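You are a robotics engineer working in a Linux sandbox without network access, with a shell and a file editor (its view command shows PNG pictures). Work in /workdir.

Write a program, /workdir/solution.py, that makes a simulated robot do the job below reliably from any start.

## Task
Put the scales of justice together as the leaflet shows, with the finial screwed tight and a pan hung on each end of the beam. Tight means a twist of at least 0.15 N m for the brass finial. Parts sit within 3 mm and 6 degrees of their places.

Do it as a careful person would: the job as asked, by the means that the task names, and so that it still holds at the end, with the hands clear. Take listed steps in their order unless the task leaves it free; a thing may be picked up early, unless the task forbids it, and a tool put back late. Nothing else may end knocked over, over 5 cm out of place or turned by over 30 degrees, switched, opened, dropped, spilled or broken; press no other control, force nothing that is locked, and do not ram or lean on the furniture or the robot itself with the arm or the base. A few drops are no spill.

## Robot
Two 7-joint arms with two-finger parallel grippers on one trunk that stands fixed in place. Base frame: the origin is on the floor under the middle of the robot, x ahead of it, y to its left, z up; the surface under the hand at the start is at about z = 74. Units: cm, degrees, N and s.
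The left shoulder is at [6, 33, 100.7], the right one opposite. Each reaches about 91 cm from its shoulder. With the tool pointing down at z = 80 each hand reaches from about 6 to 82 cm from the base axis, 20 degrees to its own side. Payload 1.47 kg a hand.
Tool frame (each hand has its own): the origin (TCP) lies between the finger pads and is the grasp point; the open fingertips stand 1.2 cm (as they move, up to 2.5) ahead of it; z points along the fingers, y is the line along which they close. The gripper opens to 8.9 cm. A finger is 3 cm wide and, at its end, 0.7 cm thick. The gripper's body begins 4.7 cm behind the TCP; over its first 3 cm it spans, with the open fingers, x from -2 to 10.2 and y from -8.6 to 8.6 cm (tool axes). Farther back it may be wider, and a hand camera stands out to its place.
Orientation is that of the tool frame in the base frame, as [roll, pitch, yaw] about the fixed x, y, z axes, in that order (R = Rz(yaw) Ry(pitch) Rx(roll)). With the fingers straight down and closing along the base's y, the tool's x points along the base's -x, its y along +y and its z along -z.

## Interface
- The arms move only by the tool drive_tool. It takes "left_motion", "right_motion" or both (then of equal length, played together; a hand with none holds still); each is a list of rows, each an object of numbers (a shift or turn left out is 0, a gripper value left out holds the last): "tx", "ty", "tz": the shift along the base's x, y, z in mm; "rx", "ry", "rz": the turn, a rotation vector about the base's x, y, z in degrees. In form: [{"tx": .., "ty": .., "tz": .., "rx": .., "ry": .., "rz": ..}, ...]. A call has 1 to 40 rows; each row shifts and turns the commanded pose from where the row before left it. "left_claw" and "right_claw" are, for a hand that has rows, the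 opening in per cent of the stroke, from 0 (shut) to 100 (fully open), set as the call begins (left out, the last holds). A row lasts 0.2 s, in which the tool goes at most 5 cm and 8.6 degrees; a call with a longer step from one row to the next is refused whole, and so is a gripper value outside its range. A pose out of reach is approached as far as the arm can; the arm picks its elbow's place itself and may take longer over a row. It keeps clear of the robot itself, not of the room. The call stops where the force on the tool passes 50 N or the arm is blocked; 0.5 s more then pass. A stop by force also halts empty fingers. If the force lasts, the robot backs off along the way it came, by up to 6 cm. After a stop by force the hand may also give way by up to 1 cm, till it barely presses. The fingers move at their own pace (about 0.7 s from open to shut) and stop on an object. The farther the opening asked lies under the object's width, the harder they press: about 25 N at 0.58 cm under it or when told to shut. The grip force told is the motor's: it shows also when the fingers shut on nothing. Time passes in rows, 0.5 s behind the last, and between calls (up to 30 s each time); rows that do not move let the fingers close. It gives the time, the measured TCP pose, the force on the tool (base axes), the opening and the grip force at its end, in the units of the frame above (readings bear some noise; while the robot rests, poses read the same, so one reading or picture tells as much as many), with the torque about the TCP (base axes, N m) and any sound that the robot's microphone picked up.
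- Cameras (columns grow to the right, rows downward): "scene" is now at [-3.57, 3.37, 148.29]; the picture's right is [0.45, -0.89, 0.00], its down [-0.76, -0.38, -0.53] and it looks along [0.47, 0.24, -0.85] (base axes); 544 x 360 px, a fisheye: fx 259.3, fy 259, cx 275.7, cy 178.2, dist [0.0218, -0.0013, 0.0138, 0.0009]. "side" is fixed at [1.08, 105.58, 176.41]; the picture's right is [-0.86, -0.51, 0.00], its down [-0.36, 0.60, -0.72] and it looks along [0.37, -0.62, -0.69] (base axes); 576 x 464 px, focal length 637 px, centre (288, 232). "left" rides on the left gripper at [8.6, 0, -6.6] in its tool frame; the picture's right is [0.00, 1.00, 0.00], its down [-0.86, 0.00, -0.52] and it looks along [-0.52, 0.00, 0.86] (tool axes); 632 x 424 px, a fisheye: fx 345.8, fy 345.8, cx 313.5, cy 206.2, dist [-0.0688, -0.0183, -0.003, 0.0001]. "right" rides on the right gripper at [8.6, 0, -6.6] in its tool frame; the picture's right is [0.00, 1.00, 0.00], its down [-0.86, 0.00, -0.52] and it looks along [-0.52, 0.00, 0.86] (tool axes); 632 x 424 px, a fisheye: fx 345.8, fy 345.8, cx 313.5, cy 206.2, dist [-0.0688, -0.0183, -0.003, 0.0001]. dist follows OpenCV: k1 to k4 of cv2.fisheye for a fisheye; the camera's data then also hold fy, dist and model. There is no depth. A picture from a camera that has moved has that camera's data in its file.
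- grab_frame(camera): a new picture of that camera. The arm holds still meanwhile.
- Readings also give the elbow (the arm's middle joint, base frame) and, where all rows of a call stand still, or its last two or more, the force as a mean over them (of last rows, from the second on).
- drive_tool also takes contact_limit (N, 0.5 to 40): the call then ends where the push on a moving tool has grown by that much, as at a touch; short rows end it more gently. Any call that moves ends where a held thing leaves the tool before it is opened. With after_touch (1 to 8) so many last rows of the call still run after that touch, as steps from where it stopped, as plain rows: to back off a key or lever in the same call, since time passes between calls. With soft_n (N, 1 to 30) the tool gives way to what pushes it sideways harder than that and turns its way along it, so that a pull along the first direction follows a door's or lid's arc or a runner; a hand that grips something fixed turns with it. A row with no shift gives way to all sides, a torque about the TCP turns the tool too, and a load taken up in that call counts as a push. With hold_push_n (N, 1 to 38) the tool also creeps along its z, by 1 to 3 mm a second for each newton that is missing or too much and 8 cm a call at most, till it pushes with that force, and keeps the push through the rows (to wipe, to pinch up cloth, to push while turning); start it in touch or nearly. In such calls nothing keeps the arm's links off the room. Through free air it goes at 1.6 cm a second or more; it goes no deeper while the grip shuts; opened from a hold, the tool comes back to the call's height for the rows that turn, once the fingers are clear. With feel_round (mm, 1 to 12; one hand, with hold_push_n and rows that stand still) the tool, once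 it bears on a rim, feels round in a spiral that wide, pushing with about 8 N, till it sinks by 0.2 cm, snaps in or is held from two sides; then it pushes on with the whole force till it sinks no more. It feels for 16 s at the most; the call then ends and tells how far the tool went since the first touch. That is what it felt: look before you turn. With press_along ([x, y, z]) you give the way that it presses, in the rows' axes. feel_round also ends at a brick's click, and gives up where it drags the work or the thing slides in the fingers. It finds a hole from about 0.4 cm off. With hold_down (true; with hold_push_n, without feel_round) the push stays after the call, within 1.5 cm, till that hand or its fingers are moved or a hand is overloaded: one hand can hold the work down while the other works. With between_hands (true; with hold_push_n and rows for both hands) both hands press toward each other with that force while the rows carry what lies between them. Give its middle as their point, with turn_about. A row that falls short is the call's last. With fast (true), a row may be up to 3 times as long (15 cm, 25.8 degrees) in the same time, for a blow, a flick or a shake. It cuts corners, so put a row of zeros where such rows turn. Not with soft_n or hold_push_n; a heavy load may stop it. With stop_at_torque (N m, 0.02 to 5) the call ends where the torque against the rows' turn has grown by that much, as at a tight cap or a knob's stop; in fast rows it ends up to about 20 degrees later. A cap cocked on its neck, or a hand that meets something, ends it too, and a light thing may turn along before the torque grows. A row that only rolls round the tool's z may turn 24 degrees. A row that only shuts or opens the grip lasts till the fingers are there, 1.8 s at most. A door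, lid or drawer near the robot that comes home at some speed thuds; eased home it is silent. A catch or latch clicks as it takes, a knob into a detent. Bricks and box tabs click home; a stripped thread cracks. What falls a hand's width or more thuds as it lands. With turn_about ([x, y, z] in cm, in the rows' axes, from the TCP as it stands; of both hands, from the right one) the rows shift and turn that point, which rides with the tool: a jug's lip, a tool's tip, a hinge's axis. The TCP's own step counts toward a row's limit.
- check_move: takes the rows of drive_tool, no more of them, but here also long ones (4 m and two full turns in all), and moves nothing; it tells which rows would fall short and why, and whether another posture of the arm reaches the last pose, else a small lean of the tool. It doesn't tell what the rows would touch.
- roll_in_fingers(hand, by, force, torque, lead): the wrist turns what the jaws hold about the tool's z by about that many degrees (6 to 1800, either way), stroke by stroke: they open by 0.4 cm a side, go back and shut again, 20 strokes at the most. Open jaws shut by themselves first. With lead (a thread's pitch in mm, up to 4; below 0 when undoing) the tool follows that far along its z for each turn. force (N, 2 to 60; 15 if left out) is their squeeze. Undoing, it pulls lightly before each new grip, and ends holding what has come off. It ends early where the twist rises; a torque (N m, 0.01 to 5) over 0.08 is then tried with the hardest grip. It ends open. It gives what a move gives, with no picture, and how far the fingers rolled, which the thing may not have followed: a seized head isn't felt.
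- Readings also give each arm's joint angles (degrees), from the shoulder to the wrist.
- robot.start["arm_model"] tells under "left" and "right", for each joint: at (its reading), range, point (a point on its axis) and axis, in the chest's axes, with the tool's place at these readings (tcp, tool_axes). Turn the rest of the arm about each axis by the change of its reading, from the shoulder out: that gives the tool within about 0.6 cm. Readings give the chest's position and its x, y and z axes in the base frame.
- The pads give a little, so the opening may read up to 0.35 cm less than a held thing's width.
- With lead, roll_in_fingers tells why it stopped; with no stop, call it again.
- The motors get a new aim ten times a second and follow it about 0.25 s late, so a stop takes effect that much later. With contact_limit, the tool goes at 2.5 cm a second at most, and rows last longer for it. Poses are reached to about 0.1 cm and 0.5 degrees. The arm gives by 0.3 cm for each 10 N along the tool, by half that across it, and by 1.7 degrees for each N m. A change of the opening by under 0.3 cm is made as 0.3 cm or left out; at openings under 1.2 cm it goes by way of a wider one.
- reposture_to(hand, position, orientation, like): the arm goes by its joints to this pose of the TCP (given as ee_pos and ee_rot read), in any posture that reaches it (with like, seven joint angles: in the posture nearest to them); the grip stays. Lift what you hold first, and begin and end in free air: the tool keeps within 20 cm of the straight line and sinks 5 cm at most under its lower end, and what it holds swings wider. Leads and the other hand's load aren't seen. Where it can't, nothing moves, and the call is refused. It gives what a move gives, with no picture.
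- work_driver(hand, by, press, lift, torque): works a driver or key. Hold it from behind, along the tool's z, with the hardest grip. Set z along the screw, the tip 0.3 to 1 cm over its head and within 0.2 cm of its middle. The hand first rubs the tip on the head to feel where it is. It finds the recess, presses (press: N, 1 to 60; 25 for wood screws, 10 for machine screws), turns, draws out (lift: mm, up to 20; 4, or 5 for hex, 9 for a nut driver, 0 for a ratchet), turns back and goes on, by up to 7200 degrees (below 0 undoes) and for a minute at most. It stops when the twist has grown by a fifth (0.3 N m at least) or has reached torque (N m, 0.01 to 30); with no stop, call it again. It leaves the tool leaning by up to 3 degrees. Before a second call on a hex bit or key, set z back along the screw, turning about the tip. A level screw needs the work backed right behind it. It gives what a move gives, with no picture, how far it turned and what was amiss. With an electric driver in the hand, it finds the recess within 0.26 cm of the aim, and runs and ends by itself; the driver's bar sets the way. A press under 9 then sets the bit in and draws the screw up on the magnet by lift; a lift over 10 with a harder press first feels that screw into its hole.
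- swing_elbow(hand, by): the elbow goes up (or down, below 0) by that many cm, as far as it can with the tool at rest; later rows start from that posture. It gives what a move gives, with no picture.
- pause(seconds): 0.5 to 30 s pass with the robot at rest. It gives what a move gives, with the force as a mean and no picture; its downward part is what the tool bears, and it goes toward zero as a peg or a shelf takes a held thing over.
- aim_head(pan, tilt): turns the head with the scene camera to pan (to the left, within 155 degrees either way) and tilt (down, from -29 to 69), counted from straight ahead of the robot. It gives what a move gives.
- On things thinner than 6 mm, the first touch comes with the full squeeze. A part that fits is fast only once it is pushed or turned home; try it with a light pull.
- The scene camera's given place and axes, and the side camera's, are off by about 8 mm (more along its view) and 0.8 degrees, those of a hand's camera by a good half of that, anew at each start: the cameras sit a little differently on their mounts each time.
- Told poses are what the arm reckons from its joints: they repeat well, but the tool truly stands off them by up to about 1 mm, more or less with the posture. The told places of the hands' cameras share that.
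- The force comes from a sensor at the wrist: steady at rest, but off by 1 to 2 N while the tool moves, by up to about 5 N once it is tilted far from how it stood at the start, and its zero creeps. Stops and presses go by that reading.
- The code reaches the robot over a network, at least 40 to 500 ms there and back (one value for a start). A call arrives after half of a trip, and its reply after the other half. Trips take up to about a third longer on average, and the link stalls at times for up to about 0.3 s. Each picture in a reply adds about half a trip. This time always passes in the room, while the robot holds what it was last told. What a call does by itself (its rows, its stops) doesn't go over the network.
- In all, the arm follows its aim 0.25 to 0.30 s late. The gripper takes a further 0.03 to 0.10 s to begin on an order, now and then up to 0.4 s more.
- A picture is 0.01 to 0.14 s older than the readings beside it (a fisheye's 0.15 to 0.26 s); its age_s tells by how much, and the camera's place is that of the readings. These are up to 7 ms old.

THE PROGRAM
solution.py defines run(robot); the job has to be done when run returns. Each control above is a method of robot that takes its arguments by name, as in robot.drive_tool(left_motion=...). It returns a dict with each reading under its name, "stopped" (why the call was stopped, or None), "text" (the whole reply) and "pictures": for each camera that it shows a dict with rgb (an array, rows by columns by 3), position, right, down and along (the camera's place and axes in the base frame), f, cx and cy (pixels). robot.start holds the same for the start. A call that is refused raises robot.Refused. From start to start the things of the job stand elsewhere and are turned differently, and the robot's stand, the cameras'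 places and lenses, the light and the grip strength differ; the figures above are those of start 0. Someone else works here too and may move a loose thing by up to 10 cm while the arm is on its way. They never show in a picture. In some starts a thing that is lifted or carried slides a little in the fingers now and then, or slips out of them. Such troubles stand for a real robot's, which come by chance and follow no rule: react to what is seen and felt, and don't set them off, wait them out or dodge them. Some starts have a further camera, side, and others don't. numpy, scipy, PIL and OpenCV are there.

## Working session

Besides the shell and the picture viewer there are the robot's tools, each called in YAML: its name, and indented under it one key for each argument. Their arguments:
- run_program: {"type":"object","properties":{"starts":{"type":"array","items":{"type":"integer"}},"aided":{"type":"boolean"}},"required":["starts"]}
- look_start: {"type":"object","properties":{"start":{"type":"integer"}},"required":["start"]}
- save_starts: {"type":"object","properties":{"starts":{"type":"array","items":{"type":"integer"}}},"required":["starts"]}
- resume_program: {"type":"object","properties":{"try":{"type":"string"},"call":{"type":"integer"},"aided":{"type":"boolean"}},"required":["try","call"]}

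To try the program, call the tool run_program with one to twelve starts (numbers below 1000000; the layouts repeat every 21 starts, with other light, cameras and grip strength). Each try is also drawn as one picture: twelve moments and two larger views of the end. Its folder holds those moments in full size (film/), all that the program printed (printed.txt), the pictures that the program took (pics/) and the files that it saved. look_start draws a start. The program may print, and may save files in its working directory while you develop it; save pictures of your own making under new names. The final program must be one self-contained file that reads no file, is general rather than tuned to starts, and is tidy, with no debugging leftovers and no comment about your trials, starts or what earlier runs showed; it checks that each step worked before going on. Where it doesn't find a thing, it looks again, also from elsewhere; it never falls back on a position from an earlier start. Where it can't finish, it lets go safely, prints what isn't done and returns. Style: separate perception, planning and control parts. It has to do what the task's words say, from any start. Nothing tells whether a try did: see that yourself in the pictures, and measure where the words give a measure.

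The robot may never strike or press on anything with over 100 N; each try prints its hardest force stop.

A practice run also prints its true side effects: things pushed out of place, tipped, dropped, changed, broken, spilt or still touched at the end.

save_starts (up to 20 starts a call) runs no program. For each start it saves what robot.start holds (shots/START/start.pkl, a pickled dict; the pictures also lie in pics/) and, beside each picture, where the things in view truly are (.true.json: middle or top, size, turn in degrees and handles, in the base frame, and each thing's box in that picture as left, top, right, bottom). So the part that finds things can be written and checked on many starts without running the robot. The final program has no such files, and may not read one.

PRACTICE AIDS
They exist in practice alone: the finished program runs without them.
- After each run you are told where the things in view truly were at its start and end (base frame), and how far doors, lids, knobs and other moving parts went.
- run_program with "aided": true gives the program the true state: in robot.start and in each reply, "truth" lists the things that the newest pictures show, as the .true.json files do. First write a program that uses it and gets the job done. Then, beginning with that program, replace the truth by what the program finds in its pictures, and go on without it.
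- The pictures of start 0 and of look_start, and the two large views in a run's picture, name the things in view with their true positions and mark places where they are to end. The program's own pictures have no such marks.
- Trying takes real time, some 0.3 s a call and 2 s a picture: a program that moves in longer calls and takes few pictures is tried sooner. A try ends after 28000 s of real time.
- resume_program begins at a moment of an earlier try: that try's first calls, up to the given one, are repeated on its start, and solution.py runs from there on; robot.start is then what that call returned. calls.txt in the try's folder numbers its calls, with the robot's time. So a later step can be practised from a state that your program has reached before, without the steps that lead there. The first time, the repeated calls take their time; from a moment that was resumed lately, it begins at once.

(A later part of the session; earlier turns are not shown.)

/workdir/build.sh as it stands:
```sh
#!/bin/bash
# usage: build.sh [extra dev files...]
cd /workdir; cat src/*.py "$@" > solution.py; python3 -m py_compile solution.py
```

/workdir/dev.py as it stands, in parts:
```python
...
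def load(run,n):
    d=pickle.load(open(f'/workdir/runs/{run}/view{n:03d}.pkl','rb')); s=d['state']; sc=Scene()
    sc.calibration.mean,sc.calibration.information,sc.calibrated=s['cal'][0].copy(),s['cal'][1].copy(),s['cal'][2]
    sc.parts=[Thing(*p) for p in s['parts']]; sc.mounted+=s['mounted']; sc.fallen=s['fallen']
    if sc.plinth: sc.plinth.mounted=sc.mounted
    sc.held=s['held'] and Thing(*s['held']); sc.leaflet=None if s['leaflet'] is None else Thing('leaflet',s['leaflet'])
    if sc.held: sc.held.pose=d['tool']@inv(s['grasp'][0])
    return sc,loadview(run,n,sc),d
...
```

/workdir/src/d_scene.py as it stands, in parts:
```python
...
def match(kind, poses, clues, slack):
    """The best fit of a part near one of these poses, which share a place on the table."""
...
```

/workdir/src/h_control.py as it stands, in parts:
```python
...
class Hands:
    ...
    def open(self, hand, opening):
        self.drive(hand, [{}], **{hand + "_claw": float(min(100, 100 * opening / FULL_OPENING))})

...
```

run_program:
  starts: [78,81,84,57,39,33,35,48,54,56,63,41]
  aided: true

```text
start 78: the program ran to its end; ended at 744 s after 264 calls; force stops 0; side effects: none; picture: runs/030_start78/film.png
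truly, at the start (base frame, cm): marble plinth middle [69.3, 12.2, 82.2], turned 162.0 degrees; reeded column middle [71.0, 24.1, 79.5], turned -61.0 degrees; balance beam middle [77.9, -5.5, 75.2], turned 85.0 degrees; hanging pan middle [54.0, 25.7, 78.3], turned 164.0 degrees; hanging pan middle [57.1, -7.7, 78.3], turned 79.0 degrees; brass finial middle [58.1, 6.1, 75.2], turned -75.0 degrees
truly, at the end (base frame, cm): marble plinth middle [69.3, 12.2, 82.2], turned 136.0 degrees; reeded column middle [69.3, 12.1, 82.5], turned -111.0 degrees; balance beam middle [69.3, 12.2, 89.2], turned -44.0 degrees; hanging pan middle [75.4, 6.3, 85.8], turned 136.0 degrees; hanging pan middle [63.2, 18.1, 85.8], turned 136.0 degrees; brass finial middle [69.3, 12.2, 90.9], turned -176.0 degrees
beam DROP | pan DROP | The scales are put together.
VERDICT OK [0.1 0. ]

start 81: the program ran to its end; ended at 783 s after 268 calls; force stops 0; side effects: none; picture: runs/030_start81/film.png
truly, at the start (base frame, cm): marble plinth middle [68.5, 5.4, 82.2], turned -9.0 degrees; reeded column middle [67.9, 33.0, 79.5], turned 103.0 degrees; balance beam middle [75.1, -11.7, 75.2], turned 108.0 degrees; hanging pan middle [73.2, 22.6, 78.3], turned -8.0 degrees; hanging pan middle [61.0, -25.1, 78.3], turned 92.0 degrees; brass finial middle [53.2, 13.0, 75.2], turned 128.0 degrees
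truly, at the end (base frame, cm): marble plinth middle [61.5, 0.4, 82.2], turned -13.0 degrees; reeded column middle [61.5, 0.4, 82.5], turned 105.0 degrees; balance beam middle [61.5, 0.4, 89.2], turned 167.0 degrees; hanging pan middle [69.7, -1.6, 85.8], turned -13.0 degrees; hanging pan middle [53.2, 2.3, 85.8], turned 167.0 degrees; brass finial middle [61.5, 0.4, 90.9], turned 172.0 degrees
plinth is not where it was | The scales are put together.
VERDICT OK [0.12 0.  ]

start 84: the program ran to its end; ended at 805 s after 309 calls; force stops 0; side effects: none; picture: runs/030_start84/film.png
truly, at the start (base frame, cm): marble plinth middle [66.9, 18.4, 82.2], turned -72.0 degrees; reeded column middle [76.3, 30.8, 79.5], turned -131.0 degrees; balance beam middle [46.7, 16.6, 75.2], turned 3.0 degrees; hanging pan middle [59.5, 62.9, 78.3], turned -24.0 degrees; hanging pan middle [54.7, -2.0, 78.3], turned 138.0 degrees; brass finial middle [66.5, 37.7, 75.2], turned 56.0 degrees
truly, at the end (base frame, cm): marble plinth middle [66.9, 18.4, 82.2], turned -72.0 degrees; reeded column middle [67.0, 18.4, 82.5], turned 41.0 degrees; balance beam middle [66.9, 18.5, 89.2], turned -72.0 degrees; hanging pan middle [64.3, 26.5, 85.8], turned -72.0 degrees; hanging pan middle [69.5, 10.4, 85.8], turned 108.0 degrees; brass finial middle [66.9, 18.4, 90.9], turned 85.0 degrees
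column DROP | finial DROP | pan DROP | pan DROP | The scales are put together.
VERDICT OK [0.1 0. ]

start 57: the program ran to its end; ended at 792 s after 291 calls; force stops 0; side effects: none; picture: runs/030_start57/film.png
truly, at the start (base frame, cm): marble plinth middle [69.3, 12.2, 82.2], turned 162.0 degrees; reeded column middle [71.0, 24.1, 79.5], turned -61.0 degrees; balance beam middle [77.9, -5.5, 75.2], turned 85.0 degrees; hanging pan middle [54.0, 25.7, 78.3], turned 164.0 degrees; hanging pan middle [57.1, -7.7, 78.3], turned 79.0 degrees; brass finial middle [58.1, 6.1, 75.2], turned -75.0 degrees
truly, at the end (base frame, cm): marble plinth middle [69.3, 12.3, 82.2], turned 137.0 degrees; reeded column middle [69.2, 12.4, 82.5], turned -112.0 degrees; balance beam middle [69.3, 12.3, 89.2], turned 137.0 degrees; hanging pan middle [75.4, 6.5, 85.8], turned 137.0 degrees; hanging pan middle [63.1, 18.1, 85.8], turned 137.0 degrees; brass finial middle [69.3, 12.3, 90.9], turned 84.0 degrees
beam is not where it was | beam DROP | finial DROP | pan DROP | The scales are put together.
VERDICT OK [0.14 0.  ]

start 39: the program ran to its end; ended at 700 s after 249 calls; force stops 0; side effects: none; picture: runs/030_start39/film.png
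truly, at the start (base frame, cm): marble plinth middle [68.5, 5.4, 82.2], turned -9.0 degrees; reeded column middle [67.9, 33.0, 79.5], turned 103.0 degrees; balance beam middle [75.1, -11.7, 75.2], turned 108.0 degrees; hanging pan middle [73.2, 22.6, 78.3], turned -8.0 degrees; hanging pan middle [61.0, -25.1, 78.3], turned 92.0 degrees; brass finial middle [53.2, 13.0, 75.2], turned 128.0 degrees
truly, at the end (base frame, cm): marble plinth middle [62.5, 5.5, 82.2], turned -9.0 degrees; reeded column middle [62.6, 5.5, 82.5], turned 105.0 degrees; balance beam middle [62.5, 5.5, 89.2], turned 172.0 degrees; hanging pan middle [71.0, 4.3, 85.8], turned -7.0 degrees; hanging pan middle [54.2, 6.7, 85.8], turned 172.0 degrees; brass finial middle [62.5, 5.5, 90.9], turned -120.0 degrees
fingers closed to 0.0 cm where beam should be | fingers closed to 0.0 cm where beam should be | finial DROP | The scales are put together.
VERDICT OK [0.17 2.  ]

start 33: the program ran to its end; ended at 625 s after 229 calls; force stops 0; side effects: none; picture: runs/030_start33/film.png
truly, at the start (base frame, cm): marble plinth middle [67.3, 26.1, 82.2], turned 8.0 degrees; reeded column middle [56.6, 9.3, 79.5], turned -103.0 degrees; balance beam middle [70.1, 12.4, 75.2], turned -7.0 degrees; hanging pan middle [70.5, 51.1, 78.3], turned 138.0 degrees; hanging pan middle [62.2, -8.1, 78.3], turned 46.0 degrees; brass finial middle [47.1, 18.1, 75.2], turned 80.0 degrees
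truly, at the end (base frame, cm): marble plinth middle [67.3, 26.1, 82.2], turned 8.0 degrees; reeded column middle [67.3, 26.1, 82.5], turned -104.0 degrees; balance beam middle [67.3, 26.1, 89.2], turned 8.0 degrees; hanging pan middle [75.7, 27.3, 85.8], turned -172.0 degrees; hanging pan middle [59.0, 24.9, 85.8], turned 9.0 degrees; brass finial middle [67.3, 26.1, 90.9], turned 180.0 degrees
column DROP | finial DROP | fingers closed to 0.0 cm where pan should be | The scales are put together.
VERDICT OK [0.12 1.  ]

start 35: the program ran to its end; ended at 630 s after 218 calls; force stops 0; side effects: none; picture: runs/030_start35/film.png
truly, at the start (base frame, cm): marble plinth middle [53.5, 11.9, 82.2], turned 136.0 degrees; reeded column middle [72.9, 25.7, 79.5], turned -65.0 degrees; balance beam middle [53.7, -18.7, 75.2], turned 141.0 degrees; hanging pan middle [75.6, 8.9, 78.3], turned 81.0 degrees; hanging pan middle [68.8, -1.0, 78.3], turned 113.0 degrees; brass finial middle [62.8, 24.1, 75.2], turned 156.0 degrees
truly, at the end (base frame, cm): marble plinth middle [53.5, 11.9, 82.2], turned 136.0 degrees; reeded column middle [53.4, 11.8, 82.5], turned -111.0 degrees; balance beam middle [53.5, 11.9, 89.2], turned 137.0 degrees; hanging pan middle [47.2, 17.6, 85.8], turned 135.0 degrees; hanging pan middle [59.7, 6.2, 85.8], turned 137.0 degrees; brass finial middle [53.5, 11.9, 90.9], turned -53.0 degrees
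finial is not where it was | pan DROP | The scales are put together.
VERDICT OK [0.28 1.  ]

start 48: the program ran to its end; ended at 655 s after 235 calls; force stops 0; side effects: none; picture: runs/030_start48/film.png
truly, at the start (base frame, cm): marble plinth middle [65.4, 21.3, 82.2], turned 159.0 degrees; reeded column middle [46.3, 24.5, 79.5], turned 150.0 degrees; balance beam middle [71.2, -4.0, 75.2], turned 85.0 degrees; hanging pan middle [57.0, 37.1, 78.3], turned -1.0 degrees; hanging pan middle [61.5, -3.2, 78.3], turned -38.0 degrees; brass finial middle [79.7, 13.8, 75.2], turned 76.0 degrees
truly, at the end (base frame, cm): marble plinth middle [65.4, 20.9, 82.2], turned 159.0 degrees; reeded column middle [65.4, 21.0, 82.5], turned 136.0 degrees; balance beam middle [65.4, 20.9, 89.2], turned 158.0 degrees; hanging pan middle [73.3, 17.8, 85.8], turned -23.0 degrees; hanging pan middle [57.5, 24.0, 85.8], turned -21.0 degrees; brass finial middle [65.4, 20.9, 90.9], turned 179.0 degrees
column DROP | The scales are put together.
VERDICT OK [0.1 2. ]

start 54: the program ran to its end; ended at 668 s after 246 calls; force stops 0; side effects: none; picture: runs/030_start54/film.png
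truly, at the start (base frame, cm): marble plinth middle [67.3, 26.1, 82.2], turned 8.0 degrees; reeded column middle [56.6, 9.2, 79.5], turned -103.0 degrees; balance beam middle [70.1, 12.4, 75.2], turned -7.0 degrees; hanging pan middle [70.5, 51.1, 78.3], turned 138.0 degrees; hanging pan middle [62.2, -8.1, 78.3], turned 46.0 degrees; brass finial middle [47.2, 18.1, 75.2], turned 80.0 degrees
truly, at the end (base frame, cm): marble plinth middle [67.4, 26.5, 82.2], turned 10.0 degrees; reeded column middle [67.4, 26.6, 82.5], turned -105.0 degrees; balance beam middle [67.4, 26.4, 89.2], turned 9.0 degrees; hanging pan middle [59.0, 25.2, 85.8], turned 10.0 degrees; hanging pan middle [75.8, 27.8, 85.8], turned 10.0 degrees; brass finial middle [67.4, 26.5, 90.9], turned 155.0 degrees
beam DROP | fingers closed to 0.0 cm where beam should be | The scales are put together.
VERDICT OK [0.18 1.  ]

start 56: the program ran to its end; ended at 603 s after 217 calls; force stops 0; side effects: none; picture: runs/030_start56/film.png
truly, at the start (base frame, cm): marble plinth middle [53.5, 11.9, 82.2], turned 136.0 degrees; reeded column middle [72.9, 25.7, 79.5], turned -65.0 degrees; balance beam middle [53.7, -18.7, 75.2], turned 141.0 degrees; hanging pan middle [75.6, 8.9, 78.3], turned 81.0 degrees; hanging pan middle [68.8, -1.0, 78.3], turned 113.0 degrees; brass finial middle [62.8, 24.1, 75.2], turned 156.0 degrees
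truly, at the end (base frame, cm): marble plinth middle [53.5, 11.6, 82.2], turned 138.0 degrees; reeded column middle [53.4, 11.7, 82.5], turned -109.0 degrees; balance beam middle [53.5, 11.6, 89.2], turned 137.0 degrees; hanging pan middle [47.1, 17.4, 85.8], turned 136.0 degrees; hanging pan middle [59.7, 5.9, 85.8], turned 136.0 degrees; brass finial middle [53.5, 11.6, 90.9], turned -119.0 degrees
pan DROP | The scales are put together.
VERDICT OK [0.14 2.  ]

start 63: the program ran to its end; ended at 821 s after 315 calls; force stops 0; side effects: none; picture: runs/030_start63/film.png
truly, at the start (base frame, cm): marble plinth middle [66.9, 18.5, 82.2], turned -72.0 degrees; reeded column middle [76.3, 30.9, 79.5], turned -131.0 degrees; balance beam middle [46.7, 16.6, 75.2], turned 3.0 degrees; hanging pan middle [59.5, 62.9, 78.3], turned -24.0 degrees; hanging pan middle [54.7, -2.0, 78.3], turned 138.0 degrees; brass finial middle [66.5, 37.7, 75.2], turned 56.0 degrees
truly, at the end (base frame, cm): marble plinth middle [66.9, 18.4, 82.2], turned -72.0 degrees; reeded column middle [66.9, 18.4, 82.5], turned 157.0 degrees; balance beam middle [66.9, 18.5, 89.2], turned -72.0 degrees; hanging pan middle [64.3, 26.5, 85.8], turned -73.0 degrees; hanging pan middle [69.5, 10.4, 85.8], turned -72.0 degrees; brass finial middle [66.9, 18.4, 90.9], turned 121.0 degrees
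beam DROP | pan DROP | pan DROP | The scales are put together.
VERDICT OK [0.1 1. ]

start 41: the program ran to its end; ended at 948 s after 366 calls; force stops 0; side effects: none; picture: runs/030_start41/film.png
truly, at the start (base frame, cm): marble plinth middle [64.3, 14.3, 82.2], turned 17.0 degrees; reeded column middle [56.4, 43.5, 79.5], turned 65.0 degrees; balance beam middle [45.4, 7.7, 75.2], turned -178.0 degrees; hanging pan middle [65.3, 33.3, 78.3], turned -74.0 degrees; hanging pan middle [70.1, -15.0, 78.3], turned -60.0 degrees; brass finial middle [63.9, 43.3, 75.2], turned -55.0 degrees
truly, at the end (base frame, cm): marble plinth middle [64.3, 14.3, 82.2], turned 16.0 degrees; reeded column middle [64.2, 14.3, 82.5], turned 83.0 degrees; balance beam middle [64.3, 14.3, 89.2], turned -164.0 degrees; hanging pan middle [56.1, 11.8, 85.8], turned -163.0 degrees; hanging pan middle [72.4, 16.7, 85.8], turned -163.0 degrees; brass finial middle [64.3, 14.3, 90.9], turned 91.0 degrees
beam DROP | beam DROP | finial DROP | finial DROP | finial DROP | pan DROP | The scales are put together.
VERDICT OK [0.16 1.  ]
```

```bash
cd /workdir && cat > t3.py <<'E'
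import glob,re,pickle,numpy as np,os
for f in sorted(glob.glob('runs/030*/out.txt')):
    L=open(f).read().split('\n'); run=os.path.dirname(f)
    for i,l in enumerate(L):
        m=re.match(r'the fingers closed to .* the (\w+) should|the (plinth) is not where',l)
        if not m: continue
        kind=m.group(1) or m.group(2); print('==',run,l)
        vs=[int(x.split()[1]) for x in L[:i] if x.startswith('  view')][-3:]
        for k in vs:
            d=pickle.load(open(f'{run}/view{k:03d}.pkl','rb')); print('   view',k,'call',d['call'],[(t['centre'],t['yaw'],t['tilt']) for t in d['truth'] or [] if kind in t['name']])
        for x in L[max(0,i-14):i]:
            if x.startswith('   #') or 'choose' in x or 'drag' in x or '_confirm' in x: print('  ',x[:190])
E
python3 t3.py
```

```text
== runs/030_start33 the fingers closed to 0.0 cm where the pan should be
   view 34 call 158 [([70.5, 51.1, 78.3], 138.0, 0), ([62.2, -8.1, 78.3], 46.0, 0)]
   view 35 call 161 [([70.5, 51.1, 78.3], 138.0, 0), ([62.2, -8.1, 78.3], 46.0, 0)]
   view 36 call 168 [([77.5, 53.6, 78.3], 139.0, 0), ([62.2, -8.1, 78.3], 46.0, 0)]
     choose (2.4s) pan cost 5.6 left w2.20 tool [61.86 -7.78 84.11] tilt 12 -> seat [58.91 24.91 81.42] yaw -171.7 lean 0.0
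     choose (2.3s) pan cost 5.1 left w2.20 tool [70.54 51.21 84.17] tilt 0 -> seat [58.91 24.91 81.42] yaw -171.7 lean 0.0
      #159 t=498 drive {'left_motion': 14} -> p[70.54, 51.16, 92.26] r[179.8, 0.0, 48.5] F[0.3, 0.1, 0.5] T0.01 w3.84 J[-10, 45, -10, 60, 7, 76, 30] 
     _confirm (0.1s) pan True [70.5  51.05 73.97] yaw 138.3 lean 0.0 fit 0.78 rise 0.00
      #162 t=501 drive {'left_motion': 1} -> p[70.46, 51.1, 91.18] r[179.8, 0.0, 48.5] F[0.1, 0.1, 0.7] T0.01 w3.84 J[-10, 45, -10, 62, 7, 74, 30] 
      #163 t=505 drive {'left_motion': 17, 'contact_limit': 6.0} -> p[70.49, 51.09, 84.07] r[179.8, 0.1, 48.5] F[0.3, 0.1, 0.5] T0.02 w3.84 J[-10, 48, -9, 68, 8, 64, 29] 
      #164 t=506 drive {'left_motion': 1, 'left_claw': 0.0} -> p[70.5, 51.1, 84.09] r[179.8, 0.0, 48.5] F[0.2, 0.2, 0.5] T0.02 w0.00 J[-10, 48, -9, 68, 8, 64, 29] 
      #165 t=508 drive {'left_motion': 1, 'left_claw': 40.4} -> p[70.5, 51.1, 84.09] r[179.8, 0.0, 48.5] F[0.3, 0.3, 0.4] T0.02 w3.60 J[-10, 48, -9, 68, 8, 64, 29] 
      #166 t=510 drive {'left_motion': 10} -> p[70.5, 51.16, 92.02] r[179.8, 0.0, 48.5] F[0.1, 0.2, 0.5] T0.0 w3.60 J[-10, 45, -10, 60, 7, 75, 30] 
     _confirm (0.1s) pan True [77.53 53.58 73.97] yaw -41.6 lean 0.0 fit 0.92 rise 0.00
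== runs/030_start39 the fingers closed to 0.0 cm where the beam should be
   view 12 call 57 [([75.1, -11.7, 75.2], 108.0, 0)]
   view 13 call 63 [([75.1, -11.7, 75.2], 108.0, 0)]
   view 14 call 70 [([70.0, -18.0, 75.2], 109.0, 0)]
      #58 t=152 drive {'left_motion': 18} -> p[43.97, 52.01, 108.0] r[180.0, 0.3, -0.2] F[-0.2, -0.3, 0.0] T-0.01 w4.60 J[-24, -10, -2, 109, 0, 81, -26] 
      #59 t=152 repos {'hand': 'left', 'position': [44.0, 52.0, 108.0]} -> p[43.99, 52.0, 108.0] r[180.0, 0.3, -0.3] F[-0.4, 0.1, 0.0] T0.0 w4.60 J[-24, -10, -2, 109, -1, 81, -26] 
      #60 t=154 drive {'right_motion': 1, 'right_claw': 20.2} -> p[44.0, -52.01, 108.0] r[180.0, -0.1, -0.1] F[0.1, -0.1, 0.1] T0.0 w1.75 J[-26, -11, 0, 110, 0, 81, -26] 
      #61 t=159 drive {'right_motion': 22} -> p[69.13, -4.58, 85.09] r[180.0, -20.1, 18.0] F[-0.6, -0.4, 0.6] T0.02 w1.75 J[13, 38, 14, 90, -19, 33, 19] 
     _confirm (0.1s) beam True [ 75.12 -11.7   73.97] yaw 108.2 lean 0.0 fit 0.76 rise 0.00
      #64 t=162 drive {'right_motion': 1} -> p[69.42, -4.58, 84.26] r[180.0, -20.2, 18.0] F[-0.5, -0.1, 0.3] T0.0 w1.75 J[12, 40, 16, 90, -21, 33, 20] 
      #65 t=166 drive {'right_motion': 17, 'contact_limit': 6.0} -> p[71.66, -3.89, 77.59] r[180.0, -20.1, 18.0] F[-0.4, -0.1, 0.5] T0.0 w1.75 J[14, 51, 13, 82, -22, 29, 20] 
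      #66 t=167 drive {'right_motion': 1, 'right_claw': 0.0} -> p[71.65, -3.88, 77.59] r[180.0, -20.2, 18.0] F[-0.5, 0.0, 0.7] T0.0 w0.00 J[14, 51, 13, 82, -22, 29, 20] 
      #67 t=168 drive {'right_motion': 1, 'right_claw': 20.2} -> p[71.65, -3.88, 77.58] r[180.0, -20.2, 18.0] F[-0.6, -0.1, 0.7] T0.0 w1.80 J[14, 51, 13, 82, -22, 29, 20] 
      #68 t=171 drive {'right_motion': 10} -> p[69.04, -4.76, 85.14] r[180.0, -20.2, 18.1] F[-0.3, -0.2, 0.4] T0.01 w1.80 J[12, 38, 15, 91, -20, 33, 19] 
     _confirm (0.1s) beam True [ 70.46 -17.38  75.34] yaw -71.5 lean 121.0 fit 0.41 rise -0.00
== runs/030_start39 the fingers closed to 0.0 cm where the beam should be
   view 14 call 70 [([70.0, -18.0, 75.2], 109.0, 0)]
   view 15 call 74 [([70.0, -18.0, 75.2], 109.0, 0)]
   view 16 call 81 [([70.4, -17.9, 75.2], 106.0, 0)]
     choose (8.7s) beam cost 11.9 right w0.95 tool [ 67.77 -14.49  77.14] tilt 31 -> table [42.    0.94 75.3 ] yaw 0.0 lean 48.0
      #71 t=180 drive {'right_motion': 1, 'right_claw': 26.4} -> p[69.04, -4.78, 85.12] r[180.0, -20.2, 18.0] F[-0.5, -0.1, 0.3] T0.0 w2.27 J[12, 38, 15, 91, -20, 33, 19] 
      #72 t=185 drive {'right_motion': 21} -> p[63.87, -15.82, 83.92] r[-149.0, 0.0, -71.5] F[-0.6, -0.4, 0.8] T0.01 w2.27 J[13, 22, 3, 125, 1, 2, 86] 
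     _confirm (0.1s) beam True [ 70.39 -18.11  75.34] yaw -71.3 lean 121.0 fit 0.54 rise 0.00
      #75 t=188 drive {'right_motion': 1} -> p[64.27, -16.43, 83.15] r[-149.0, -0.1, -71.5] F[-0.7, -0.3, 0.5] T0.0 w2.27 J[12, 24, 4, 124, 1, 1, 86] 
      #76 t=192 drive {'right_motion': 17, 'contact_limit': 6.0} -> p[67.67, -15.19, 77.11] r[-149.0, -0.1, -71.5] F[-0.6, -0.2, 0.7] T0.0 w2.27 J[13, 37, 3, 114, 1, -3, 85] 
      #77 t=193 drive {'right_motion': 1, 'right_claw': 0.0} -> p[67.67, -15.17, 77.13] r[-149.0, -0.1, -71.5] F[-0.7, 0.0, 0.7] T-0.01 w0.00 J[13, 37, 3, 114, 1, -3, 85] 
      #78 t=194 drive {'right_motion': 1, 'right_claw': 26.4} -> p[67.67, -15.17, 77.13] r[-149.0, -0.1, -71.5] F[-0.7, -0.1, 0.8] T-0.01 w2.27 J[13, 37, 3, 114, 1, -3, 85] 
      #79 t=197 drive {'right_motion': 10} -> p[63.74, -16.42, 84.02] r[-149.0, 0.0, -71.5] F[-0.3, -0.2, 0.3] T0.0 w2.27 J[12, 22, 4, 125, 3, 2, 84] 
     _confirm (0.0s) beam True [ 70.45 -17.82  73.97] yaw 105.7 lean 0.0 fit 0.90 rise 0.00
== runs/030_start54 the fingers closed to 0.0 cm where the beam should be
   view 25 call 104 [([70.3, 12.3, 75.2], -8.0, 0)]
   view 26 call 108 [([70.3, 12.3, 75.2], -8.0, 0)]
   view 27 call 115 [([63.6, 18.9, 75.2], -7.0, 0)]
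     choose (0.3s) beam cost 4.8 left w1.95 tool [70.23 12.29 76.63] tilt 0 -> seat [67.44 26.58 87.95] yaw 9.8 lean 0.0
      #105 t=255 drive {'left_motion': 1, 'left_claw': 37.6} -> p[42.03, 16.04, 104.01] r[180.0, -10.0, -60.0] F[0.6, -0.6, -0.4] T-0.01 w3.32 J[-1, -24, 20, 129, 16, 67, -48] 
      #106 t=258 drive {'left_motion': 15} -> p[70.24, 12.31, 84.58] r[-179.9, 0.0, -7.7] F[0.3, -0.3, 0.0] T0.01 w3.32 J[11, 49, 12, 65, -10, 66, 15] 
     _confirm (0.1s) beam True [70.18 12.32 73.93] yaw 172.2 lean 0.0 fit 0.80 rise 0.00
      #109 t=261 drive {'left_motion': 1} -> p[70.18, 12.33, 83.66] r[180.0, -0.1, -7.8] F[0.3, -0.2, -0.2] T0.0 w3.32 J[11, 50, 11, 66, -10, 65, 15] 
      #110 t=266 drive {'left_motion': 17, 'contact_limit': 6.0} -> p[70.26, 12.29, 76.63] r[180.0, -0.1, -7.8] F[0.4, -0.2, -0.3] T-0.01 w3.32 J[11, 55, 10, 68, -10, 58, 15] 
      #111 t=267 drive {'left_motion': 1, 'left_claw': 0.0} -> p[70.26, 12.28, 76.63] r[180.0, -0.1, -7.8] F[0.4, -0.1, -0.3] T0.0 w0.00 J[11, 55, 10, 68, -10, 58, 15] 
      #112 t=269 drive {'left_motion': 1, 'left_claw': 37.6} -> p[70.26, 12.28, 76.63] r[180.0, -0.1, -7.8] F[0.5, -0.2, -0.3] T0.0 w3.28 J[11, 55, 10, 68, -10, 58, 15] 
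      #113 t=271 drive {'left_motion': 11} -> p[70.33, 12.35, 84.66] r[180.0, -0.1, -7.8] F[0.4, -0.5, -0.4] T0.0 w3.28 J[10, 49, 13, 65, -11, 67, 15] 
     _confirm (0.2s) beam True [63.56 18.99 73.93] yaw 172.6 lean 0.0 fit 0.82 rise 0.00
== runs/030_start81 the plinth is not where it was
   view 5 call 21 [([68.5, 5.4, 82.2], -9.0, 0)]
   view 6 call 24 [([68.5, 5.4, 82.2], -9.0, 0)]
   view 7 call 28 [([61.5, 0.4, 82.2], -13.0, 0)]
     drag (34.0s) plinth cost 0.6 left w1.00 tool [68.52  5.78 87.88] tilt 20 -> table [62.44  5.28 73.99] yaw 171.2 lean 0.0
      #25 t=80 drive {'left_motion': 1, 'left_claw': 27.0} -> p[57.98, 31.95, 103.02] r[-179.8, -15.1, -89.8] F[0.1, -0.1, 0.2] T-0.01 w2.41 J[-34, 10, 32, 97, 10, 75, -96] 
      #26 t=86 drive {'left_motion': 26} -> p[69.0, 8.5, 95.43] r[179.9, 20.0, 81.2] F[0.1, -0.1, 0.2] T-0.02 w2.41 J[8, 42, 11, 62, 13, 74, 94] 
     _confirm (0.0s) plinth True [61.29  0.28 73.99] yaw 166.9 lean 0.0 fit 0.82 rise -0.00
```

```bash
cd /workdir && ./build.sh && wc -l solution.py && grep -n "truth\|open(\|pickle\|log\b" solution.py | head; python -c "import ast;ast.parse(open('solution.py').read())"; ls runs | tail -3
```

```text
2430 solution.py
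443:        red, green, blue = np.moveaxis(np.log(soft + 8), -1, 0)
1789:    def open(self, hand, opening):
1806:        self.open(hand, 0)
1882:            self.hands.open(hand, opening)
2005:        self.hands.open(self.hand, 0)
2016:        self.hands.open(self.hand, opening)
030_start78
030_start81
030_start84
```

run_program:
  starts: [87,88,89,90,91,92,93,94,95,96,97,98]

```text
start 87: the program ran to its end; ended at 537 s after 183 calls; force stops 0; side effects: none; picture: runs/031_start87/film.png
truly, at the start (base frame, cm): marble plinth middle [50.8, 32.4, 82.2], turned -134.0 degrees; reeded column middle [72.1, 12.8, 79.5], turned -125.0 degrees; balance beam middle [66.4, 0.4, 75.2], turned -41.0 degrees; hanging pan middle [53.4, 11.2, 78.3], turned 86.0 degrees; hanging pan middle [44.3, -15.0, 78.3], turned -26.0 degrees; brass finial middle [77.0, 28.8, 75.2], turned -13.0 degrees
truly, at the end (base frame, cm): marble plinth middle [50.7, 32.4, 82.2], turned -134.0 degrees; reeded column middle [50.7, 32.4, 82.5], turned -78.0 degrees; balance beam middle [50.7, 32.4, 89.2], turned 46.0 degrees; hanging pan middle [44.9, 26.3, 85.8], turned 45.0 degrees; hanging pan middle [56.7, 38.5, 85.8], turned -136.0 degrees; brass finial middle [50.7, 32.4, 90.9], turned -174.0 degrees
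the column sits 0.4 mm and 0.0 degrees from its place
the beam sits 0.2 mm and 0.5 degrees from its place
the finial sits 0.5 mm and 0.1 degrees from its place
the finial is home and bears a twist of over 0.15 N m
the pan sits 1.2 mm and 0.4 degrees from its place
the pan sits 0.3 mm and 1.4 degrees from its place
the pan sits 1.0 mm and 0.6 degrees from its place
the pan sits 0.8 mm and 1.4 degrees from its place
The scales are put together.

start 88: the program ran to its end; ended at 574 s after 182 calls; force stops 0; side effects: none; picture: runs/031_start88/film.png
truly, at the start (base frame, cm): marble plinth middle [66.0, 13.1, 82.2], turned -96.0 degrees; reeded column middle [71.7, 30.9, 79.5], turned -142.0 degrees; balance beam middle [61.3, -6.2, 75.2], turned 104.0 degrees; hanging pan middle [72.3, 40.7, 78.3], turned 85.0 degrees; hanging pan middle [48.2, 18.5, 78.3], turned -33.0 degrees; brass finial middle [61.7, 53.0, 75.2], turned -1.0 degrees
truly, at the end (base frame, cm): marble plinth middle [65.9, 13.1, 82.2], turned -96.0 degrees; reeded column middle [65.7, 13.1, 82.5], turned -90.0 degrees; balance beam middle [65.9, 13.1, 89.2], turned -96.0 degrees; hanging pan middle [64.9, 4.7, 85.8], turned 84.0 degrees; hanging pan middle [66.8, 21.5, 85.8], turned -97.0 degrees; brass finial middle [65.9, 13.1, 90.9], turned -149.0 degrees
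the column sits 1.9 mm and 0.4 degrees from its place
the beam sits 0.7 mm and 0.2 degrees from its place
the finial sits 0.6 mm and 0.4 degrees from its place
the finial is home and bears a twist of over 0.15 N m
the pan sits 1.4 mm and 0.3 degrees from its place
the pan sits 2.3 mm and 2.2 degrees from its place
the pan sits 1.9 mm and 2.5 degrees from its place
the pan sits 1.3 mm and 1.8 degrees from its place
The scales are put together.

start 89: the program ran to its end; ended at 556 s after 187 calls; force stops 0; side effects: none; picture: runs/031_start89/film.png
truly, at the start (base frame, cm): marble plinth middle [76.4, 19.8, 82.2], turned 98.0 degrees; reeded column middle [70.9, 7.6, 79.5], turned 5.0 degrees; balance beam middle [66.6, -5.0, 75.2], turned 168.0 degrees; hanging pan middle [59.0, 33.8, 78.3], turned -142.0 degrees; hanging pan middle [66.1, -25.1, 78.3], turned -56.0 degrees; brass finial middle [53.4, 25.1, 75.2], turned 134.0 degrees
truly, at the end (base frame, cm): marble plinth middle [72.6, 25.1, 82.2], turned 99.0 degrees; reeded column middle [72.6, 25.1, 82.5], turned 14.0 degrees; balance beam middle [72.7, 25.1, 89.2], turned 98.0 degrees; hanging pan middle [71.3, 33.5, 85.8], turned -82.0 degrees; hanging pan middle [74.0, 16.7, 85.8], turned -82.0 degrees; brass finial middle [72.6, 25.1, 90.9], turned 146.0 degrees
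the column sits 0.8 mm and 0.1 degrees from its place
the beam sits 1.0 mm and 0.4 degrees from its place
the finial sits 0.3 mm and 0.1 degrees from its place
the finial is home and bears a twist of over 0.15 N m
the pan sits 1.5 mm and 0.4 degrees from its place
the pan sits 0.9 mm and 1.0 degrees from its place
the pan sits 0.7 mm and 1.2 degrees from its place
the pan sits 0.7 mm and 0.5 degrees from its place
The scales are put together.

start 90: the program ran to its end; ended at 598 s after 210 calls; force stops 0; side effects: none; picture: runs/031_start90/film.png
truly, at the start (base frame, cm): marble plinth middle [65.4, 21.3, 82.2], turned 159.0 degrees; reeded column middle [46.3, 24.5, 79.5], turned 150.0 degrees; balance beam middle [71.1, -4.0, 75.2], turned 85.0 degrees; hanging pan middle [57.0, 37.0, 78.3], turned -1.0 degrees; hanging pan middle [61.5, -3.2, 78.3], turned -38.0 degrees; brass finial middle [79.7, 13.8, 75.2], turned 76.0 degrees
truly, at the end (base frame, cm): marble plinth middle [65.4, 21.3, 82.2], turned 159.0 degrees; reeded column middle [65.4, 21.3, 82.5], turned 137.0 degrees; balance beam middle [65.4, 21.3, 89.2], turned 159.0 degrees; hanging pan middle [73.2, 18.2, 85.8], turned -22.0 degrees; hanging pan middle [57.5, 24.4, 85.8], turned -21.0 degrees; brass finial middle [65.4, 21.3, 90.9], turned -88.0 degrees
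the fingers closed to 0.0 cm where the finial should be
the column sits 0.8 mm and 0.3 degrees from its place
the beam sits 0.5 mm and 0.0 degrees from its place
the finial sits 0.3 mm and 0.2 degrees from its place
the finial is home and bears a twist of over 0.15 N m
the pan sits 2.9 mm and 0.5 degrees from its place
the pan sits 2.7 mm and 0.6 degrees from its place
the pan sits 0.5 mm and 0.2 degrees from its place
the pan sits 0.7 mm and 0.9 degrees from its place
The scales are put together.

start 91: the program ran to its end; ended at 388 s after 177 calls; force stops 0; side effects: none; picture: runs/031_start91/film.png
truly, at the start (base frame, cm): marble plinth middle [70.0, 1.7, 82.2], turned 91.0 degrees; reeded column middle [76.5, 22.6, 79.5], turned -10.0 degrees; balance beam middle [44.3, 5.9, 75.2], turned -154.0 degrees; hanging pan middle [54.1, 31.8, 78.3], turned -88.0 degrees; hanging pan middle [47.4, -10.6, 78.3], turned -79.0 degrees; brass finial middle [68.2, 37.8, 75.2], turned 127.0 degrees
truly, at the end (base frame, cm): marble plinth middle [67.1, 1.7, 82.2], turned 91.0 degrees; reeded column middle [67.1, 1.7, 82.5], turned -22.0 degrees; balance beam middle [67.1, 1.7, 89.2], turned 91.0 degrees; hanging pan middle [54.1, 31.8, 78.3], turned -88.0 degrees; hanging pan middle [47.4, -10.6, 78.3], turned -79.0 degrees; brass finial middle [80.1, 4.6, 75.2], turned -125.0 degrees
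the column has left the fingers
the column sits 1.7 mm and 0.2 degrees from its place
the beam sits 0.5 mm and 0.3 degrees from its place
the finial has left the fingers
the finial is out of reach
the finial is out of reach
the finial is out of reach
the finial is out of reach
the finial is out of reach
the finial is out of reach
the finial is out of reach
the finial is out of reach
the finial is out of reach
the finial is out of reach
the finial is out of reach
the finial is out of reach
the finial is out of reach
the finial is out of reach
the finial is out of reach
the finial is out of reach
the finial is out of reach
the finial is out of reach
the finial is out of reach
the finial is out of reach
the finial is out of reach
the finial is out of reach
Not done: finial, tightening, pan, pan, inspection

start 92: the program ran to its end; ended at 563 s after 180 calls; force stops 0; side effects: none; picture: runs/031_start92/film.png
truly, at the start (base frame, cm): marble plinth middle [59.8, 11.3, 82.2], turned -63.0 degrees; reeded column middle [80.1, 11.6, 79.5], turned -24.0 degrees; balance beam middle [69.2, -11.7, 75.2], turned -145.0 degrees; hanging pan middle [78.1, 28.7, 78.3], turned 44.0 degrees; hanging pan middle [62.3, -29.7, 78.3], turned -35.0 degrees; brass finial middle [61.3, 42.0, 75.2], turned 83.0 degrees
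truly, at the end (base frame, cm): marble plinth middle [59.8, 11.4, 82.2], turned -63.0 degrees; reeded column middle [59.8, 11.4, 82.5], turned -73.0 degrees; balance beam middle [59.8, 11.4, 89.2], turned -63.0 degrees; hanging pan middle [55.9, 19.0, 85.8], turned 115.0 degrees; hanging pan middle [63.6, 3.8, 85.8], turned -63.0 degrees; brass finial middle [59.8, 11.4, 90.9], turned 31.0 degrees
the column sits 2.1 mm and 0.2 degrees from its place
the beam sits 0.3 mm and 0.3 degrees from its place
the fingers closed to 0.0 cm where the finial should be
the finial sits 0.7 mm and 0.3 degrees from its place
the finial is home and bears a twist of over 0.15 N m
the pan sits 1.5 mm and 0.5 degrees from its place
the pan sits 2.7 mm and 1.1 degrees from its place
the pan sits 0.9 mm and 0.6 degrees from its place
the pan sits 1.0 mm and 1.7 degrees from its place
The scales are put together.

start 93: the program ran to its end; ended at 682 s after 225 calls; force stops 0; side effects: none; picture: runs/031_start93/film.png
truly, at the start (base frame, cm): marble plinth middle [56.6, 5.9, 82.2], turned -1.0 degrees; reeded column middle [55.9, 17.3, 79.5], turned 136.0 degrees; balance beam middle [69.5, -7.7, 75.2], turned -81.0 degrees; hanging pan middle [48.5, 30.1, 78.3], turned 147.0 degrees; hanging pan middle [58.3, -15.9, 78.3], turned 143.0 degrees; brass finial middle [39.8, 24.6, 75.2], turned 14.0 degrees
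truly, at the end (base frame, cm): marble plinth middle [56.6, 5.9, 82.2], turned -1.0 degrees; reeded column middle [56.6, 6.0, 82.5], turned 134.0 degrees; balance beam middle [56.6, 6.0, 89.2], turned -1.0 degrees; hanging pan middle [65.2, 5.7, 85.8], turned -1.0 degrees; hanging pan middle [48.1, 6.1, 85.8], turned -178.0 degrees; brass finial middle [56.6, 5.9, 90.9], turned 150.0 degrees
the column sits 1.2 mm and 0.3 degrees from its place
the beam sits 0.3 mm and 0.2 degrees from its place
the finial did not go home
the finial sits 0.8 mm and 0.2 degrees from its place
the finial is home and bears a twist of over 0.15 N m
the pan sits 2.5 mm and 2.7 degrees from its place
the pan has left the fingers
the pan sits 0.8 mm and 0.8 degrees from its place
the pan sits 1.3 mm and 2.4 degrees from its place
the pan sits 1.0 mm and 0.4 degrees from its place
The scales are put together.

start 94: the program ran to its end; ended at 482 s after 173 calls; force stops 0; side effects: none; picture: runs/031_start94/film.png
truly, at the start (base frame, cm): marble plinth middle [66.7, 11.3, 82.2], turned 93.0 degrees; reeded column middle [61.9, -13.9, 79.5], turned -134.0 degrees; balance beam middle [73.3, -11.7, 75.2], turned -101.0 degrees; hanging pan middle [66.6, 37.2, 78.3], turned -84.0 degrees; hanging pan middle [60.0, -23.4, 78.3], turned -54.0 degrees; brass finial middle [61.6, 23.7, 75.2], turned 106.0 degrees
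truly, at the end (base frame, cm): marble plinth middle [66.7, 11.3, 82.2], turned 92.0 degrees; reeded column middle [66.6, 11.2, 82.5], turned 159.0 degrees; balance beam middle [66.7, 11.2, 89.2], turned -88.0 degrees; hanging pan middle [66.4, 19.7, 85.8], turned -88.0 degrees; hanging pan middle [67.0, 2.8, 85.8], turned -88.0 degrees; brass finial middle [66.7, 11.3, 90.9], turned -156.0 degrees
the column sits 0.5 mm and 0.0 degrees from its place
the beam sits 1.3 mm and 0.3 degrees from its place
the finial and its seat have shifted against each other
the finial sits 1.2 mm and 0.3 degrees from its place
the finial is home and bears a twist of over 0.15 N m
the pan sits 1.8 mm and 0.6 degrees from its place
the pan sits 2.1 mm and 0.6 degrees from its place
the pan sits 1.7 mm and 0.9 degrees from its place
the pan sits 0.9 mm and 0.7 degrees from its place
The scales are put together.

start 95: the program ran to its end; ended at 867 s after 305 calls; force stops 0; side effects: none; picture: runs/031_start95/film.png
truly, at the start (base frame, cm): marble plinth middle [64.3, 18.4, 82.2], turned 158.0 degrees; reeded column middle [43.7, 28.6, 79.5], turned 103.0 degrees; balance beam middle [63.5, -17.8, 75.2], turned -148.0 degrees; hanging pan middle [73.5, 30.8, 78.3], turned 97.0 degrees; hanging pan middle [79.2, 4.1, 78.3], turned -95.0 degrees; brass finial middle [73.1, 42.7, 75.2], turned 90.0 degrees
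truly, at the end (base frame, cm): marble plinth middle [64.3, 18.4, 82.2], turned 158.0 degrees; reeded column middle [64.3, 18.5, 82.5], turned 91.0 degrees; balance beam middle [64.4, 18.4, 89.2], turned 158.0 degrees; hanging pan middle [56.4, 21.5, 85.8], turned 159.0 degrees; hanging pan middle [72.2, 15.3, 85.8], turned -22.0 degrees; brass finial middle [64.3, 18.4, 90.9], turned -132.0 degrees
the column sits 0.6 mm and 0.2 degrees from its place
the fingers closed to 0.0 cm where the beam should be
the beam sits 0.6 mm and 0.2 degrees from its place
the finial has left the fingers
the finial has to be taken another way
the finial has left the fingers
the finial sits 0.8 mm and 0.2 degrees from its place
the finial is home and bears a twist of over 0.15 N m
the pan sits 0.7 mm and 0.5 degrees from its place
the pan sits 1.4 mm and 0.9 degrees from its place
the pan sits 1.3 mm and 0.9 degrees from its place
the pan sits 0.4 mm and 0.1 degrees from its place
The scales are put together.

start 96: the program ran to its end; ended at 561 s after 182 calls; force stops 0; side effects: none; picture: runs/031_start96/film.png
truly, at the start (base frame, cm): marble plinth middle [67.3, 26.1, 82.2], turned 8.0 degrees; reeded column middle [56.6, 9.3, 79.5], turned -103.0 degrees; balance beam middle [70.1, 12.4, 75.2], turned -7.0 degrees; hanging pan middle [70.5, 51.1, 78.3], turned 138.0 degrees; hanging pan middle [62.2, -8.1, 78.3], turned 46.0 degrees; brass finial middle [47.1, 18.1, 75.2], turned 80.0 degrees
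truly, at the end (base frame, cm): marble plinth middle [67.3, 26.1, 82.2], turned 8.0 degrees; reeded column middle [67.4, 26.2, 82.5], turned -102.0 degrees; balance beam middle [67.4, 26.2, 89.2], turned 8.0 degrees; hanging pan middle [59.0, 25.0, 85.8], turned 9.0 degrees; hanging pan middle [75.7, 27.3, 85.8], turned 8.0 degrees; brass finial middle [67.3, 26.1, 90.9], turned -101.0 degrees
the column sits 1.5 mm and 0.2 degrees from its place
the beam sits 0.8 mm and 0.1 degrees from its place
the fingers closed to 0.0 cm where the finial should be
the finial sits 0.4 mm and 0.1 degrees from its place
the finial is home and bears a twist of over 0.15 N m
the pan sits 1.2 mm and 0.1 degrees from its place
the pan sits 0.7 mm and 0.8 degrees from its place
the pan sits 1.9 mm and 0.9 degrees from its place
the pan sits 0.7 mm and 0.4 degrees from its place
The scales are put together.

start 97: the program ran to its end; ended at 595 s after 192 calls; force stops 0; side effects: none; picture: runs/031_start97/film.png
truly, at the start (base frame, cm): marble plinth middle [63.7, 10.7, 82.2], turned -162.0 degrees; reeded column middle [50.7, 13.2, 79.5], turned 100.0 degrees; balance beam middle [81.6, -3.5, 75.2], turned 96.0 degrees; hanging pan middle [75.4, 28.4, 78.3], turned 56.0 degrees; hanging pan middle [57.1, -5.9, 78.3], turned -129.0 degrees; brass finial middle [61.6, 29.0, 75.2], turned -58.0 degrees
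truly, at the end (base frame, cm): marble plinth middle [63.7, 11.0, 82.2], turned -160.0 degrees; reeded column middle [63.6, 11.1, 82.5], turned 131.0 degrees; balance beam middle [63.7, 11.0, 89.2], turned 19.0 degrees; hanging pan middle [71.6, 13.8, 85.8], turned 19.0 degrees; hanging pan middle [55.7, 8.1, 85.8], turned -161.0 degrees; brass finial middle [63.7, 11.0, 90.9], turned 158.0 degrees
the column sits 1.6 mm and 0.4 degrees from its place
the beam sits 0.6 mm and 0.2 degrees from its place
the finial sits 0.4 mm and 0.1 degrees from its place
the finial is home and bears a twist of over 0.15 N m
the pan sits 0.7 mm and 0.2 degrees from its place
the pan sits 1.2 mm and 0.8 degrees from its place
the pan sits 1.6 mm and 0.5 degrees from its place
the pan sits 0.2 mm and 0.3 degrees from its place
The scales are put together.

start 98: the program ran to its end; ended at 571 s after 190 calls; force stops 0; side effects: none; picture: runs/031_start98/film.png
truly, at the start (base frame, cm): marble plinth middle [53.5, 11.9, 82.2], turned 136.0 degrees; reeded column middle [72.9, 25.7, 79.5], turned -65.0 degrees; balance beam middle [53.7, -18.7, 75.2], turned 141.0 degrees; hanging pan middle [75.6, 8.9, 78.3], turned 81.0 degrees; hanging pan middle [68.8, -1.0, 78.3], turned 113.0 degrees; brass finial middle [62.8, 24.1, 75.2], turned 156.0 degrees
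truly, at the end (base frame, cm): marble plinth middle [53.5, 11.9, 82.2], turned 136.0 degrees; reeded column middle [53.5, 11.9, 82.5], turned -112.0 degrees; balance beam middle [53.5, 11.9, 89.2], turned 135.0 degrees; hanging pan middle [47.5, 17.8, 85.8], turned 135.0 degrees; hanging pan middle [59.5, 6.0, 85.8], turned 135.0 degrees; brass finial middle [53.5, 11.9, 90.9], turned -130.0 degrees
the column sits 0.6 mm and 0.2 degrees from its place
the beam sits 0.9 mm and 0.2 degrees from its place
the finial sits 0.7 mm and 0.2 degrees from its place
the finial is home and bears a twist of over 0.15 N m
the pan sits 0.1 mm and 0.8 degrees from its place
the pan sits 0.3 mm and 1.0 degrees from its place
the pan sits 0.4 mm and 0.4 degrees from its place
the pan sits 0.5 mm and 0.4 degrees from its place
The scales are put together.
```

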